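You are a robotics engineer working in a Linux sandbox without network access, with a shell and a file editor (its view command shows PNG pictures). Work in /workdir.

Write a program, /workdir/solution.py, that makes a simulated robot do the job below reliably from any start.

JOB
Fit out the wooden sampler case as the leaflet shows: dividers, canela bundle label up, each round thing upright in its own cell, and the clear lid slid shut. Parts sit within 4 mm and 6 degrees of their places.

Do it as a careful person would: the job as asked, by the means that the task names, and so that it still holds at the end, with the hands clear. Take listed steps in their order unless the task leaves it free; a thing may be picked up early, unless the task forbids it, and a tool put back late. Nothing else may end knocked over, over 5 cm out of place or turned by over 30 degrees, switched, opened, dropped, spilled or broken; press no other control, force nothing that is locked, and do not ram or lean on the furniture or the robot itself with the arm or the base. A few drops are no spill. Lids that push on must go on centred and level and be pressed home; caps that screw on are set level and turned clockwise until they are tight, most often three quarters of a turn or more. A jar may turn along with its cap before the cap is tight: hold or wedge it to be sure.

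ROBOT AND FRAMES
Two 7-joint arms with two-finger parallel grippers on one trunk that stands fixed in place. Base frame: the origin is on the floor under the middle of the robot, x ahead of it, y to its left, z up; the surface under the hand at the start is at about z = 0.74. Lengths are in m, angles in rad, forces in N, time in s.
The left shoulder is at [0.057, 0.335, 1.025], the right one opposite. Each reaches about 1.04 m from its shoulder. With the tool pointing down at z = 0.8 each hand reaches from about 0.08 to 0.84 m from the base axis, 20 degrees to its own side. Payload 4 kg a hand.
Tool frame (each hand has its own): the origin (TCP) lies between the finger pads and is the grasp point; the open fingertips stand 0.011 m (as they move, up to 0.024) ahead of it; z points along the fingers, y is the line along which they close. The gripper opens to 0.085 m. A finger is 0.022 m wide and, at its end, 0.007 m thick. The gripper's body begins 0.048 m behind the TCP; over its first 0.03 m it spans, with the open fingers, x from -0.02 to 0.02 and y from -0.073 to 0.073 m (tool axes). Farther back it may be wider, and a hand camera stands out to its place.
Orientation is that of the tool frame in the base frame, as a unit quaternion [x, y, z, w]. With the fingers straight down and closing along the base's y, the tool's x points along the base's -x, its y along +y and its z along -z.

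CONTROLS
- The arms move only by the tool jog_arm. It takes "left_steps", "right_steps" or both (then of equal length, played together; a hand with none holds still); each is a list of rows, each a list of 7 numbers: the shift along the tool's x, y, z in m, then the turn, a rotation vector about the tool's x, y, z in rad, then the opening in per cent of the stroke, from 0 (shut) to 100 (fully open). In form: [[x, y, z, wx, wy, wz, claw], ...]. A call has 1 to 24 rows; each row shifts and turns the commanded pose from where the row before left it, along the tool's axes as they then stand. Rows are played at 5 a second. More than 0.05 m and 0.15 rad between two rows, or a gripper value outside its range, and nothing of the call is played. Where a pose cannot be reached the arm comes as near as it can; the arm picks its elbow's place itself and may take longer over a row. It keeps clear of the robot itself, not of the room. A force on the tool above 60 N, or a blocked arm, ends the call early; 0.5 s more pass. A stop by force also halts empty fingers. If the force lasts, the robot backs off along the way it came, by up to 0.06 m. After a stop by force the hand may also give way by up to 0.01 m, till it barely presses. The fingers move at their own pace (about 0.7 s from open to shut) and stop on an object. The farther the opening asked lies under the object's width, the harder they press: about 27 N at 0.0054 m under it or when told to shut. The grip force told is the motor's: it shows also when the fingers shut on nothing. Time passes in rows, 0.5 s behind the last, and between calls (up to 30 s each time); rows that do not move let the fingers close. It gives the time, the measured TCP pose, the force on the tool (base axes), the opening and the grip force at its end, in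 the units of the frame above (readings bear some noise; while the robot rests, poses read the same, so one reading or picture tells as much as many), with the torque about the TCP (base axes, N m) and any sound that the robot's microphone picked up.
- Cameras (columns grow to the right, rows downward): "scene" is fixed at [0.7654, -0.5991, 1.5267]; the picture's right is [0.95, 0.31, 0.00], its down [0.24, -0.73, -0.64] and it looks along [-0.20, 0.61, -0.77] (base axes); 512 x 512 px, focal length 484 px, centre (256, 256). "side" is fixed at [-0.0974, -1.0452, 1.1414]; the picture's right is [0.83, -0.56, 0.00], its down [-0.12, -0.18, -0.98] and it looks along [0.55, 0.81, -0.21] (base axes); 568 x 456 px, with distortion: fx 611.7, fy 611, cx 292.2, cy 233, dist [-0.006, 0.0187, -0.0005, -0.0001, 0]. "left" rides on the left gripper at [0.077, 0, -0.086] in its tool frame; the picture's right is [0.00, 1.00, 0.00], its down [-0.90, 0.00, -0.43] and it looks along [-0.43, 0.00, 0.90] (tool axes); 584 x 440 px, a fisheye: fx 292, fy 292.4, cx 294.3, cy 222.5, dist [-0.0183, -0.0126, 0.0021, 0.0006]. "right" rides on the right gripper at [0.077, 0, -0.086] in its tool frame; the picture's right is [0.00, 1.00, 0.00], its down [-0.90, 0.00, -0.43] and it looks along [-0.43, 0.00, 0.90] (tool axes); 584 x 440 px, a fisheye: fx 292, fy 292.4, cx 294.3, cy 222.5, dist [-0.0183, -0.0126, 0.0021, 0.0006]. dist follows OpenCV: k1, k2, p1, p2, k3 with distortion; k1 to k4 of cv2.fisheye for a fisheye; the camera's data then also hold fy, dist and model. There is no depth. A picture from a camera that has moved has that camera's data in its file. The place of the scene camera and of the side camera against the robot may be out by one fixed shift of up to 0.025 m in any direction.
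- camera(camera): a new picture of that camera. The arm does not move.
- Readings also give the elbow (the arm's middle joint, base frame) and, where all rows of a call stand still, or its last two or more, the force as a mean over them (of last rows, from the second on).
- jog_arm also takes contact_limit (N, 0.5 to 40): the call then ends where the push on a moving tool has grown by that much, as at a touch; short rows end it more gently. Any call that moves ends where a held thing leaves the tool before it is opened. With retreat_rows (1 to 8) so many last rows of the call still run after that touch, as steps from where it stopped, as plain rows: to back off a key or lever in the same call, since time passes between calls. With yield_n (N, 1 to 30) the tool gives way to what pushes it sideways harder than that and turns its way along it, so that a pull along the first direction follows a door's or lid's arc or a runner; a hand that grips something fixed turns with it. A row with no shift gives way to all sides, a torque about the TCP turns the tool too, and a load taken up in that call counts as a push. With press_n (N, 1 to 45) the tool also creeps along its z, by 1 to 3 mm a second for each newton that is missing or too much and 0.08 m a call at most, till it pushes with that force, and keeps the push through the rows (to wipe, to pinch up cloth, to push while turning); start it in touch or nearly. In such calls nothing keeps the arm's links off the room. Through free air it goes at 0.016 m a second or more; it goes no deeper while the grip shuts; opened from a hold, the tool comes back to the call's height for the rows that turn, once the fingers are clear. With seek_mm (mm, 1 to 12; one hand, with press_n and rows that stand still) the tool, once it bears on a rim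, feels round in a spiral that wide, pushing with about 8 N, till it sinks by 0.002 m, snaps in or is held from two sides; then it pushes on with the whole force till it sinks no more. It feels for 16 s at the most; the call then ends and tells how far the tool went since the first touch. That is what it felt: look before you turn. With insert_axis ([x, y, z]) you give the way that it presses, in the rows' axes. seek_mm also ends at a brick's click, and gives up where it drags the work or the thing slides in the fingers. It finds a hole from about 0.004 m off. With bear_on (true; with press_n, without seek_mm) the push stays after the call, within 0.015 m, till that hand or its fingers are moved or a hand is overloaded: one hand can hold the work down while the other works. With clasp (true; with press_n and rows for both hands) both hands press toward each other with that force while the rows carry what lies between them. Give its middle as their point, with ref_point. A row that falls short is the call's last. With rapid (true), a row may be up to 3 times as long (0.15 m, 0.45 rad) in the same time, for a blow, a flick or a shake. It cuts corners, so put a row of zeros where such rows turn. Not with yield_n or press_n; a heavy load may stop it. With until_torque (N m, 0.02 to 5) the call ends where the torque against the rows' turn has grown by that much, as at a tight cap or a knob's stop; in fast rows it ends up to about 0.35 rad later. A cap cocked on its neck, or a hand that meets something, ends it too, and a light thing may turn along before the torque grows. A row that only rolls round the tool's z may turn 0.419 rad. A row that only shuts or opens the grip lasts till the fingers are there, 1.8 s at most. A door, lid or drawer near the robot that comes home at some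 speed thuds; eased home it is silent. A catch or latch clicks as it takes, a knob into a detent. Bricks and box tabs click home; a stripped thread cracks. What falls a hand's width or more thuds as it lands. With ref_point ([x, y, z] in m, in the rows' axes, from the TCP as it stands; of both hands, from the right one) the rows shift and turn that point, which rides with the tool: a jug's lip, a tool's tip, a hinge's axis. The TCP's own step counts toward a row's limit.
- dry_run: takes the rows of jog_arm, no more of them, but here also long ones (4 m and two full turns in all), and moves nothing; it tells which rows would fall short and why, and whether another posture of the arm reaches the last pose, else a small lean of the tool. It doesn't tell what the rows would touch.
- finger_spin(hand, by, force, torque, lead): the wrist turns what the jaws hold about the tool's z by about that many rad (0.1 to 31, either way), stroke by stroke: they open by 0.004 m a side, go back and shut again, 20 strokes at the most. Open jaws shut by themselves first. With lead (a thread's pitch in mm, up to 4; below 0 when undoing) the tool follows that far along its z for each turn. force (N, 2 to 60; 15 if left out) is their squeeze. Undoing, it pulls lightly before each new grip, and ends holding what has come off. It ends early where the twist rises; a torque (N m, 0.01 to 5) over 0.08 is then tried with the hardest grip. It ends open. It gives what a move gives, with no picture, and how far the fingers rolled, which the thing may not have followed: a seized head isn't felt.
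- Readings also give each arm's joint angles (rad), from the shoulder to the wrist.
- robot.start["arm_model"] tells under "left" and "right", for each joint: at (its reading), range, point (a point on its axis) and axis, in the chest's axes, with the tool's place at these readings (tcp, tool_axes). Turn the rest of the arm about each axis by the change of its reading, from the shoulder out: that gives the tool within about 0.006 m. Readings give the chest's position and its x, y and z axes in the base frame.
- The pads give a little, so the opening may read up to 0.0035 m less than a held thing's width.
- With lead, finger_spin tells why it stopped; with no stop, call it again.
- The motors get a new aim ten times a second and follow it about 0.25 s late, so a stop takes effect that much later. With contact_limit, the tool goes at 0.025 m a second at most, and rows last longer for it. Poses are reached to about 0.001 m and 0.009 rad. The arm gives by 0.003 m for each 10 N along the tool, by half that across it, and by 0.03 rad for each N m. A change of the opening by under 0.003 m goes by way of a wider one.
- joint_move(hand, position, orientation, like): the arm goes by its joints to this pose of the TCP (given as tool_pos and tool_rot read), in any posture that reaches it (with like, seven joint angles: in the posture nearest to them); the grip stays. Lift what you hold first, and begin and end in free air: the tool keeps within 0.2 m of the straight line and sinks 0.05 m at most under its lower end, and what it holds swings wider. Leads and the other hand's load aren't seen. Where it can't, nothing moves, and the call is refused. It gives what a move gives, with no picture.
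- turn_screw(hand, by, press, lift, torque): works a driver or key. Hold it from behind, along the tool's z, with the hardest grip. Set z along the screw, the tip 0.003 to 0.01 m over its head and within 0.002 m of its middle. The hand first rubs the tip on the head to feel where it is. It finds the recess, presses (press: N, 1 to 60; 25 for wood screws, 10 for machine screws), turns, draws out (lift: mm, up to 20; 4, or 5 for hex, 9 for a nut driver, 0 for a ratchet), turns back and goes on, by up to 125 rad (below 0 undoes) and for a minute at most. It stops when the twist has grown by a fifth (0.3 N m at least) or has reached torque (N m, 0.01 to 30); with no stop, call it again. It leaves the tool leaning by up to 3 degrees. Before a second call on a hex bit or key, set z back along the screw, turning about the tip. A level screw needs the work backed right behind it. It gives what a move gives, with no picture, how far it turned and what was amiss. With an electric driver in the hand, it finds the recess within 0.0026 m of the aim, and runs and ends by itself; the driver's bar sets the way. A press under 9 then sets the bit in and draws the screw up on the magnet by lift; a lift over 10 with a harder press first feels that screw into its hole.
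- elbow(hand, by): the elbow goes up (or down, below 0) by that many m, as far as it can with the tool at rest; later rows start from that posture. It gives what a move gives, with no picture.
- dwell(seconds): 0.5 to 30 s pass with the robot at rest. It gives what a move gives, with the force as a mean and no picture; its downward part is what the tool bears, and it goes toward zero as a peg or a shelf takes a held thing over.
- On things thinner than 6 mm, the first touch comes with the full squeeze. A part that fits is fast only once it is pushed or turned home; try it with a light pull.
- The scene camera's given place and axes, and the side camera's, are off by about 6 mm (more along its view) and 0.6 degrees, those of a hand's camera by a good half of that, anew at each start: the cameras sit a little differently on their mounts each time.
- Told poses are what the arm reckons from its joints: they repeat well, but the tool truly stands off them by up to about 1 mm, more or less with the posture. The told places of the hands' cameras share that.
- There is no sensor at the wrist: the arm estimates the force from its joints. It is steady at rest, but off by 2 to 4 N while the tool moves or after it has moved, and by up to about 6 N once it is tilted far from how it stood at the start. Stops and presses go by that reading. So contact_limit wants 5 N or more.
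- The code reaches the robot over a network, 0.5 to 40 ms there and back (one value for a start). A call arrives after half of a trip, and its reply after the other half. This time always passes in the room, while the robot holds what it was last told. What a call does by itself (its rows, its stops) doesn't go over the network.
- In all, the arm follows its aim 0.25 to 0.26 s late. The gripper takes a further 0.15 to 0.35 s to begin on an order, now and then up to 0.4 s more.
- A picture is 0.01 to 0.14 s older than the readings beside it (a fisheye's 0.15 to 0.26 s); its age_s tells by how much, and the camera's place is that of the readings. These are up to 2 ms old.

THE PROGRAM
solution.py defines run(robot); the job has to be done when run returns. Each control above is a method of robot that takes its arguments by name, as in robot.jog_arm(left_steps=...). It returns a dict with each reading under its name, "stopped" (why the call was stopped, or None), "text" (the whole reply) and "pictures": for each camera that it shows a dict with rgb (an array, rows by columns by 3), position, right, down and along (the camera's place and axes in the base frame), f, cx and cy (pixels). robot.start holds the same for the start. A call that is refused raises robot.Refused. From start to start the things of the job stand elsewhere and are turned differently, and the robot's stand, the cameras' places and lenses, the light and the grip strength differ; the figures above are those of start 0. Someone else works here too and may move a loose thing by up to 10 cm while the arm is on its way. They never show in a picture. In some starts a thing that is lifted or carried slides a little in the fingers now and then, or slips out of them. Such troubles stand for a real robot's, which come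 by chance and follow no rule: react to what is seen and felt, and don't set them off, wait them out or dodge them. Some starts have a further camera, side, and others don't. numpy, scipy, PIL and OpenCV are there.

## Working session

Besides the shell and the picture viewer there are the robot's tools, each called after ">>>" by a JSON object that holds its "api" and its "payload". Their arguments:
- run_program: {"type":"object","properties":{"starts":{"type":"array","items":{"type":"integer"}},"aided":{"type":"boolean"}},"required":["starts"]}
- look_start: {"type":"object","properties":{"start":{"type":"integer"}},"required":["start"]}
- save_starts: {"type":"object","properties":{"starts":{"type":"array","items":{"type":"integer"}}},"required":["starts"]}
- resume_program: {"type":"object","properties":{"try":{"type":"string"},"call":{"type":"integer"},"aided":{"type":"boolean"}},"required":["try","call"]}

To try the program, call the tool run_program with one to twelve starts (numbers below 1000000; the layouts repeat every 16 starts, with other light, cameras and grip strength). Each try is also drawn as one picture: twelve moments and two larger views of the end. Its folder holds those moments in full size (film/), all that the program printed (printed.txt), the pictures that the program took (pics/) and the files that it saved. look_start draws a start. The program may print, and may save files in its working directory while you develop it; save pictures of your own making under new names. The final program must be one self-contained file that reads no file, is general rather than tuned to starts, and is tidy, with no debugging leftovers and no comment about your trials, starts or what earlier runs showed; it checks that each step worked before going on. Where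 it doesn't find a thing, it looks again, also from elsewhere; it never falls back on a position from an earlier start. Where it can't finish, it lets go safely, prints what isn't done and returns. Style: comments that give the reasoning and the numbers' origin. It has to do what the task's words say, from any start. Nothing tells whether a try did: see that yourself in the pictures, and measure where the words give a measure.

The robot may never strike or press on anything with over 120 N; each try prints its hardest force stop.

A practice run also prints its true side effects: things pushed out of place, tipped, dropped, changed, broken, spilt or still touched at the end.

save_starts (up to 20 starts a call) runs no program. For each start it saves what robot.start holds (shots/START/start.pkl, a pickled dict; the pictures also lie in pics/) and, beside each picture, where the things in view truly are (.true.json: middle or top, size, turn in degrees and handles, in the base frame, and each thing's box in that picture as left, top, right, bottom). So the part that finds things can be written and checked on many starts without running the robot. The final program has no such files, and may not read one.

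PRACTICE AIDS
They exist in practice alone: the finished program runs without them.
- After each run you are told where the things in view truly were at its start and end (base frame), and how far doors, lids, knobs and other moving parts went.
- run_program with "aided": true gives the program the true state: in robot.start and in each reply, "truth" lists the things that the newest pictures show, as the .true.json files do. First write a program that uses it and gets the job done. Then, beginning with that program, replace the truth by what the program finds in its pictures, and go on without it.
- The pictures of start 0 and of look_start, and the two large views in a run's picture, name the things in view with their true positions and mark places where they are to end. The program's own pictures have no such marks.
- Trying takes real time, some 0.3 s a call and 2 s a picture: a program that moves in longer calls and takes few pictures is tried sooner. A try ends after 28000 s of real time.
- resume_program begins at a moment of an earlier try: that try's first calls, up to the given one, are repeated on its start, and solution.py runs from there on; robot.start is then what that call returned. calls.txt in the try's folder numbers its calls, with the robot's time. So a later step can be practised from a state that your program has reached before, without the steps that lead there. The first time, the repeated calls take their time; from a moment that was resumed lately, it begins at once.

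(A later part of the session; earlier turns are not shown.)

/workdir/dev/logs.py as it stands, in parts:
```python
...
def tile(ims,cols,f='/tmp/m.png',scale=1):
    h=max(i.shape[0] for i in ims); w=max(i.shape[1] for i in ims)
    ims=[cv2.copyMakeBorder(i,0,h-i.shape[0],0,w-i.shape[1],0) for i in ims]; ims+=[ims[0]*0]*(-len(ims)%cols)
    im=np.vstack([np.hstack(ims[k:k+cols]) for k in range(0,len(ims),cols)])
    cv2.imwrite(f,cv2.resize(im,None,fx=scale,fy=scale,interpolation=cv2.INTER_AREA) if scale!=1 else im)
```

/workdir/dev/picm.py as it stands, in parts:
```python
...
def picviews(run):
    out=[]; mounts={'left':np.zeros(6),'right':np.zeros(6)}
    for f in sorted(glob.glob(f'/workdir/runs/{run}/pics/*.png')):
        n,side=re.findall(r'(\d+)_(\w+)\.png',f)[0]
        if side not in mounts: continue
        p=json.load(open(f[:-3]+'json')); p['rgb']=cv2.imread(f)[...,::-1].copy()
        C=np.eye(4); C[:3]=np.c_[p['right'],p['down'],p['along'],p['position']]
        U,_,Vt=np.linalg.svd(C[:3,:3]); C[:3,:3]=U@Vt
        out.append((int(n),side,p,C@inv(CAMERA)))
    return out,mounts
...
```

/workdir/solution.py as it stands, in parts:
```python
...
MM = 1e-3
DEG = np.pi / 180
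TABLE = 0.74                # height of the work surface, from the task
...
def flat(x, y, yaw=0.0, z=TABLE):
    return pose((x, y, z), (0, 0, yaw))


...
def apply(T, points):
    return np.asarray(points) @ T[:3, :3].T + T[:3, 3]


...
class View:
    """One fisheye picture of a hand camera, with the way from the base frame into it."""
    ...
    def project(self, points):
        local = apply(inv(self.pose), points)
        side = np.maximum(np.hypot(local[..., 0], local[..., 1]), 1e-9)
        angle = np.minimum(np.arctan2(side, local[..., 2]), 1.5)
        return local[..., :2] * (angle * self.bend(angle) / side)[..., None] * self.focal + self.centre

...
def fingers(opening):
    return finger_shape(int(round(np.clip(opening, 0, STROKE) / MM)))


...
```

View /tmp/m.png

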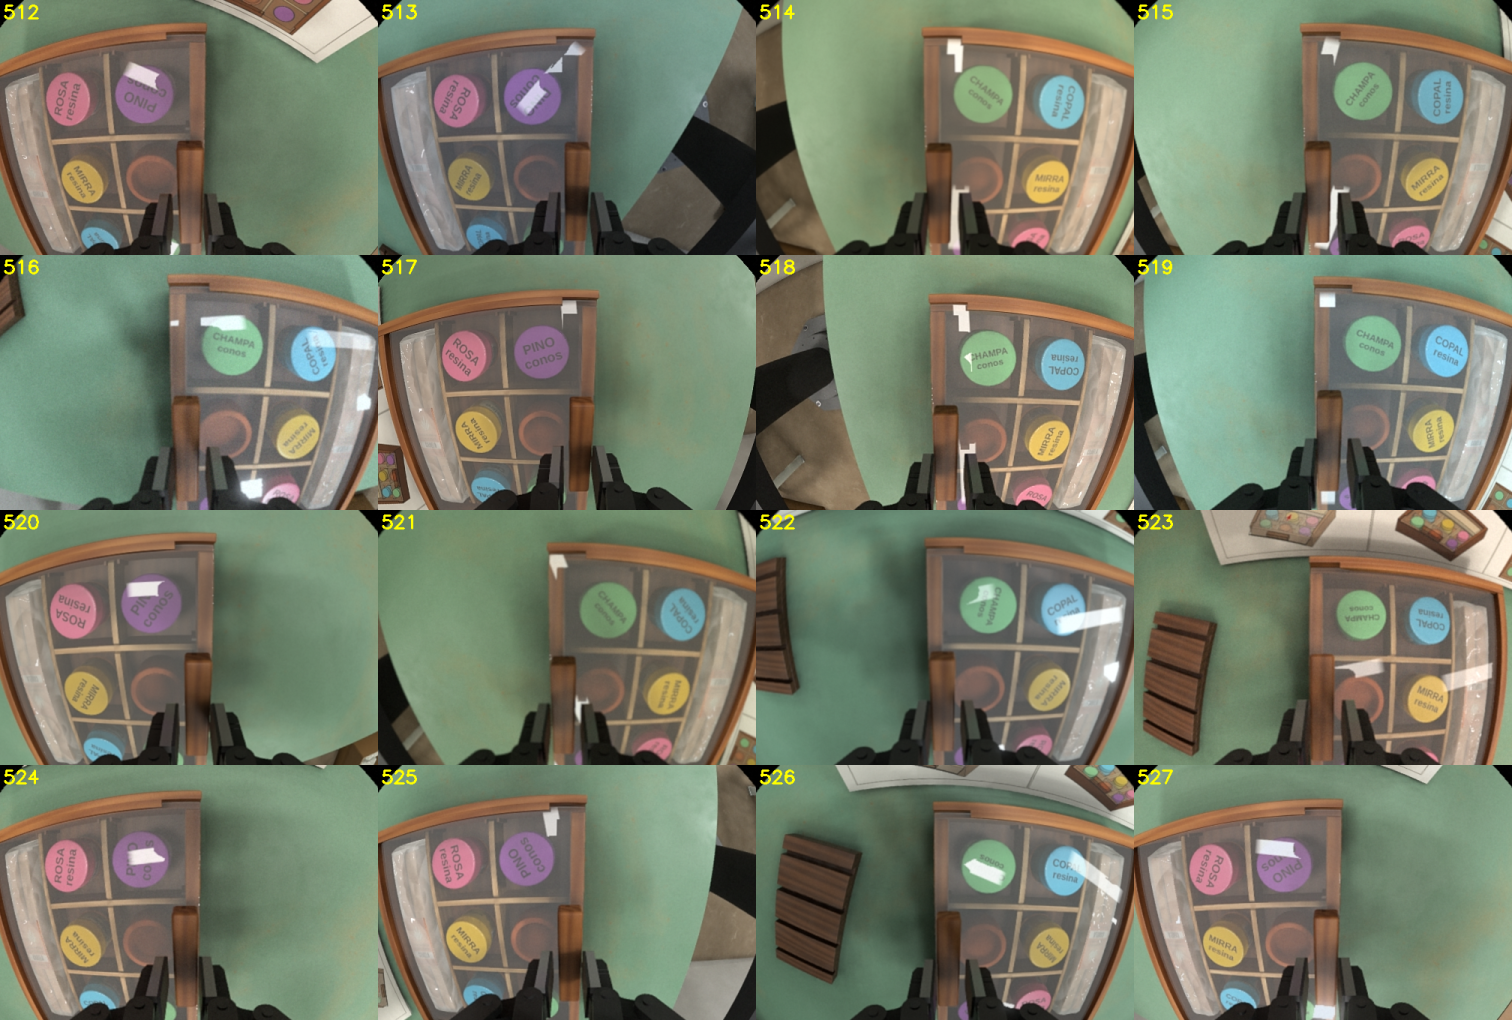

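View /workdir/runs/043_start521/film.png

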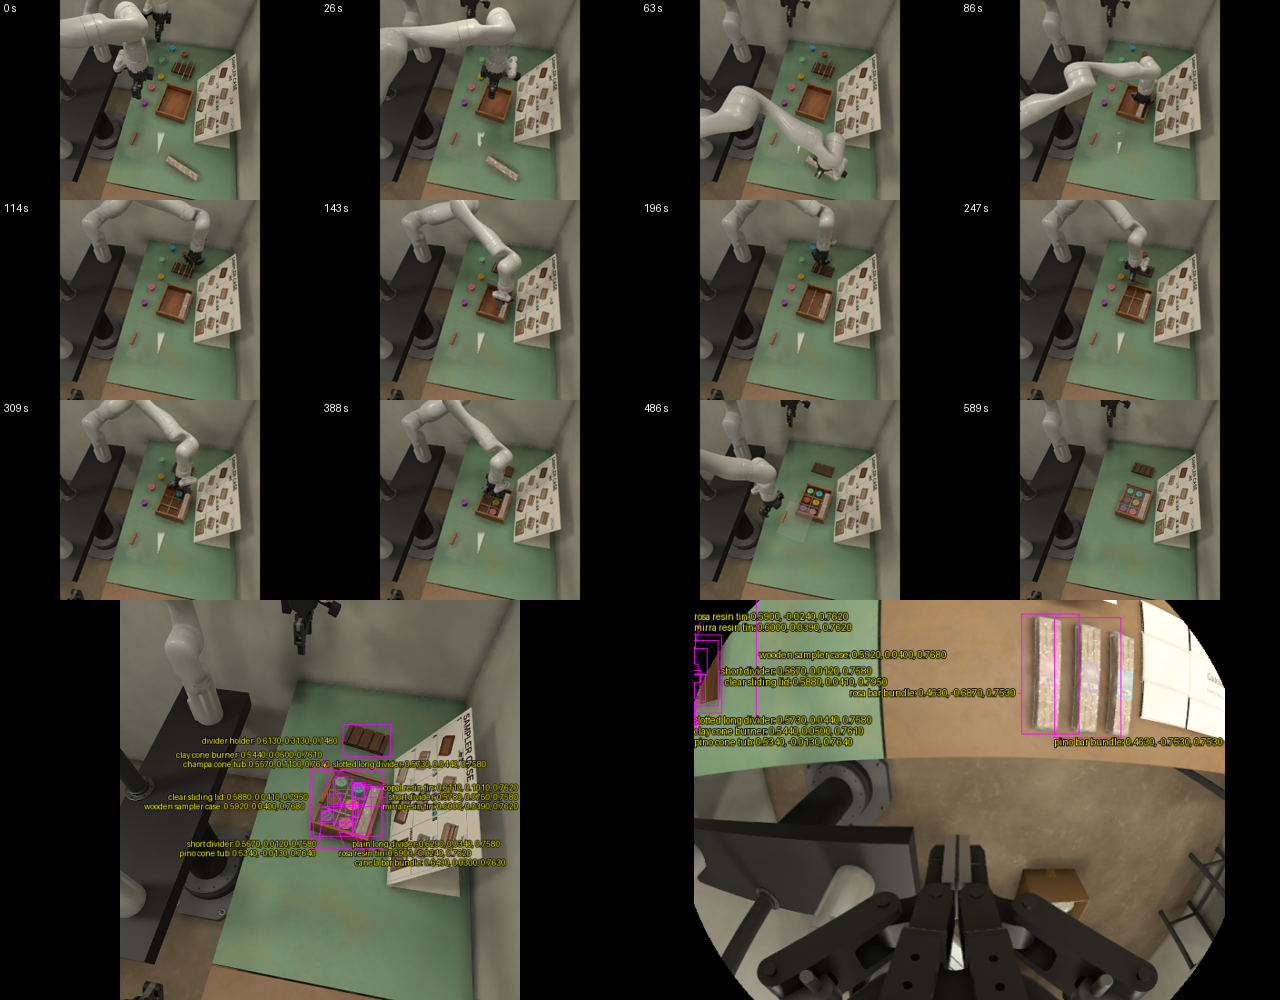

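```bash
cd /workdir/dev; cat > t_lab.py <<'EOF'
from picm import *
C={512:(621,2,24),513:(519,108,-64),514:(597,17,-93),515:(562,10,-93),516:(443,58,179),517:(562,-28,-95),518:(599,-1,-94),519:(542,13,-91),520:(599,29,-13),521:(592,40,-100),522:(636,78,-177),523:(661,45,180),524:(571,-14,4),525:(590,25,-89),526:(565,63,-178),527:(619,-26,14)}
ims=[]
for s,(x,y,a) in C.items():
    run=glob.glob(f'/workdir/runs/04[23]_start{s}')[0].split('/')[-1]; P,m=picviews(run); T=flat(x*MM,y*MM,a*DEG)
    ok=[(n,sd,p,U) for n,sd,p,U in P if np.linalg.norm((np.array(p['position'])-T[:3,3])[:2])<.075 and .185<p['position'][2]-TABLE<.26]
    n,sd,p,U=ok[-1]; v=View(p,U,np.zeros(6),fingers(.085))
    gx,gy=np.meshgrid(np.linspace(-110,110,374),np.linspace(95,-95,250)); px=v.project(apply(T,np.dstack([gx,gy,gx*0+40])*MM)).astype(np.float32)
    im=cv2.remap(p['rgb'][...,::-1].copy(),px[...,0],px[...,1],cv2.INTER_CUBIC); cv2.putText(im,str(s),(4,244),0,.6,(0,255,255),2); ims.append(im)
tile(ims,4)
EOF
python3 t_lab.py; cd /workdir; md5sum solution.py runs/043_start527/solution.py; sed -n 1,32p solution.py; grep -niE "start [0-9]|trial|earlier run|debug|todo" solution.py; grep -n "print(" solution.py
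```

```text
99a3c57472815eb0d56663ecaecf5ee2  solution.py
99a3c57472815eb0d56663ecaecf5ee2  runs/043_start527/solution.py
"""Fits out the sampler case in the leaflet's order: bundle, dividers, round things, lid.

Everything is found with the two hand cameras, by fitting the parts' measured shapes to the edges and
colours in the pictures. Each part is looked at before it is taken, while it is carried and after it
has been set in; the dividers and the lid are also checked by touch. A step that fails raises a
Setback, after which the hands are freed, whatever is lost is searched for, and the work goes on from
how things lie then. Lengths are in m unless they are marked as mm.
"""
import contextlib
import functools
import itertools

import cv2
import numpy as np
from scipy.optimize import least_squares
from scipy.spatial import ConvexHull
from scipy.spatial.transform import Rotation

MM = 1e-3
DEG = np.pi / 180
TABLE = 0.74                # height of the work surface, from the task
UP = np.array([0., 0., 1.])


# ---------------------------------------------------------------- poses (4 x 4 matrices)

def pose(position=(0, 0, 0), turn=(0, 0, 0)):
    T = np.eye(4)
    T[:3, :3] = cv2.Rodrigues(np.array(turn, float))[0]
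    T[:3, 3] = position
    return T

2411:            print(f'Setback: {trouble}.')
2444:    print('Not in place: ' + ', '.join(undone) + '.' if undone else 'The case is fitted out and shut.')
```

View /tmp/m.png

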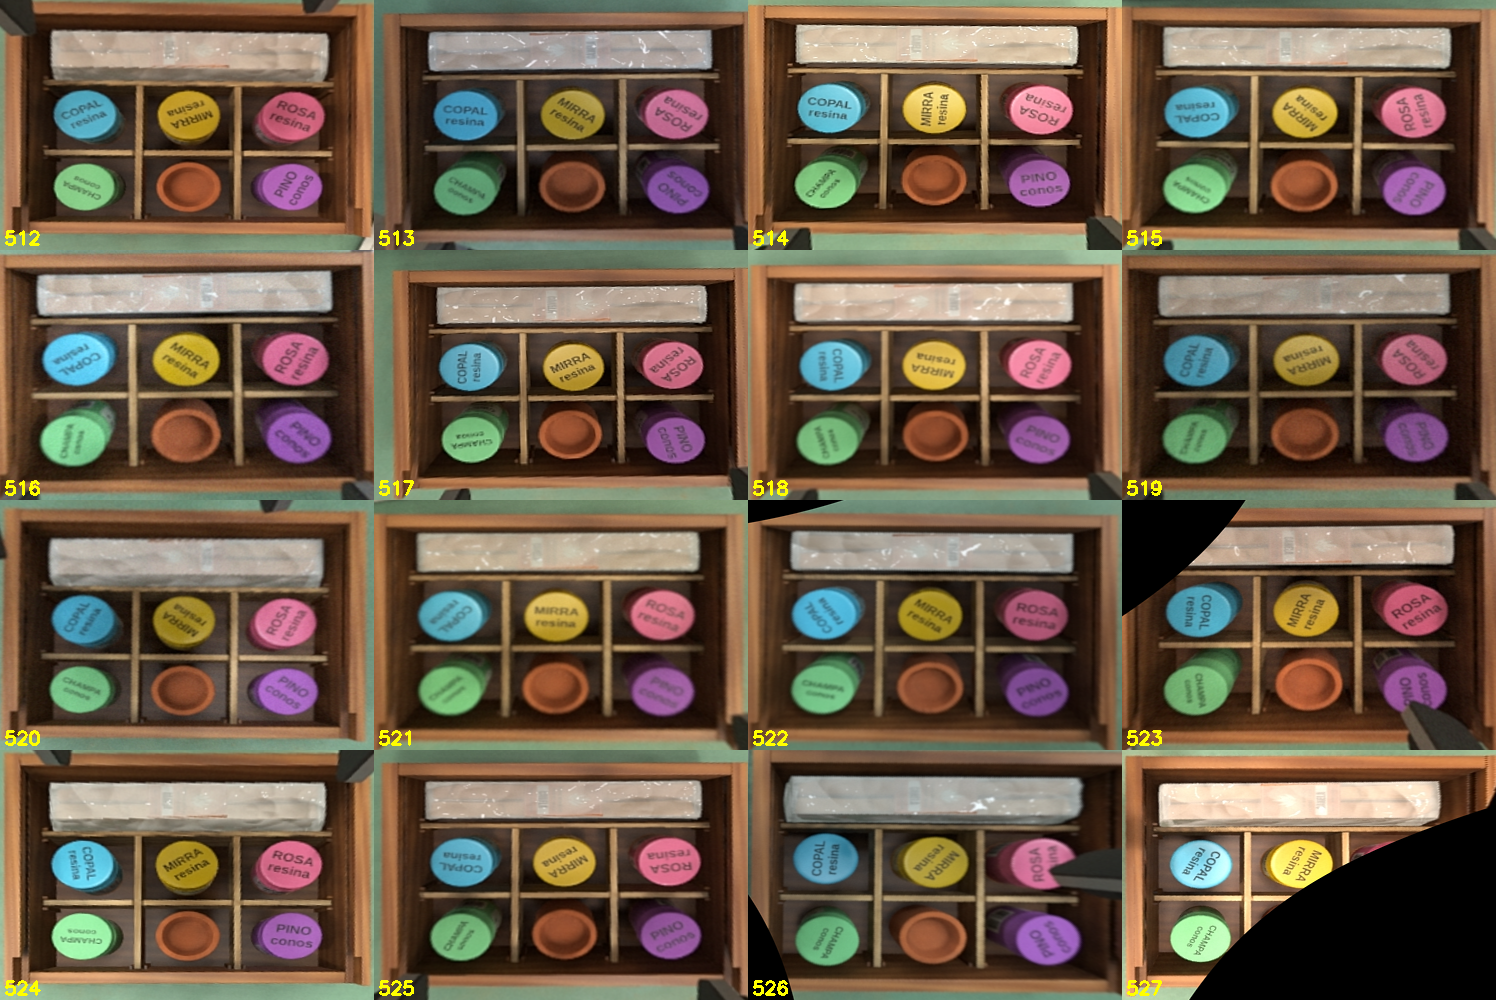

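```bash
cd /workdir && md5sum solution.py dev/final_042.py && python3 -m py_compile solution.py && echo compiles && wc -l solution.py && grep -nE "open\(|pickle|np\.load|imread|imwrite|truth|\.save\(" solution.py | head
```

```text
99a3c57472815eb0d56663ecaecf5ee2  solution.py
99a3c57472815eb0d56663ecaecf5ee2  dev/final_042.py
compiles
2444 solution.py
```

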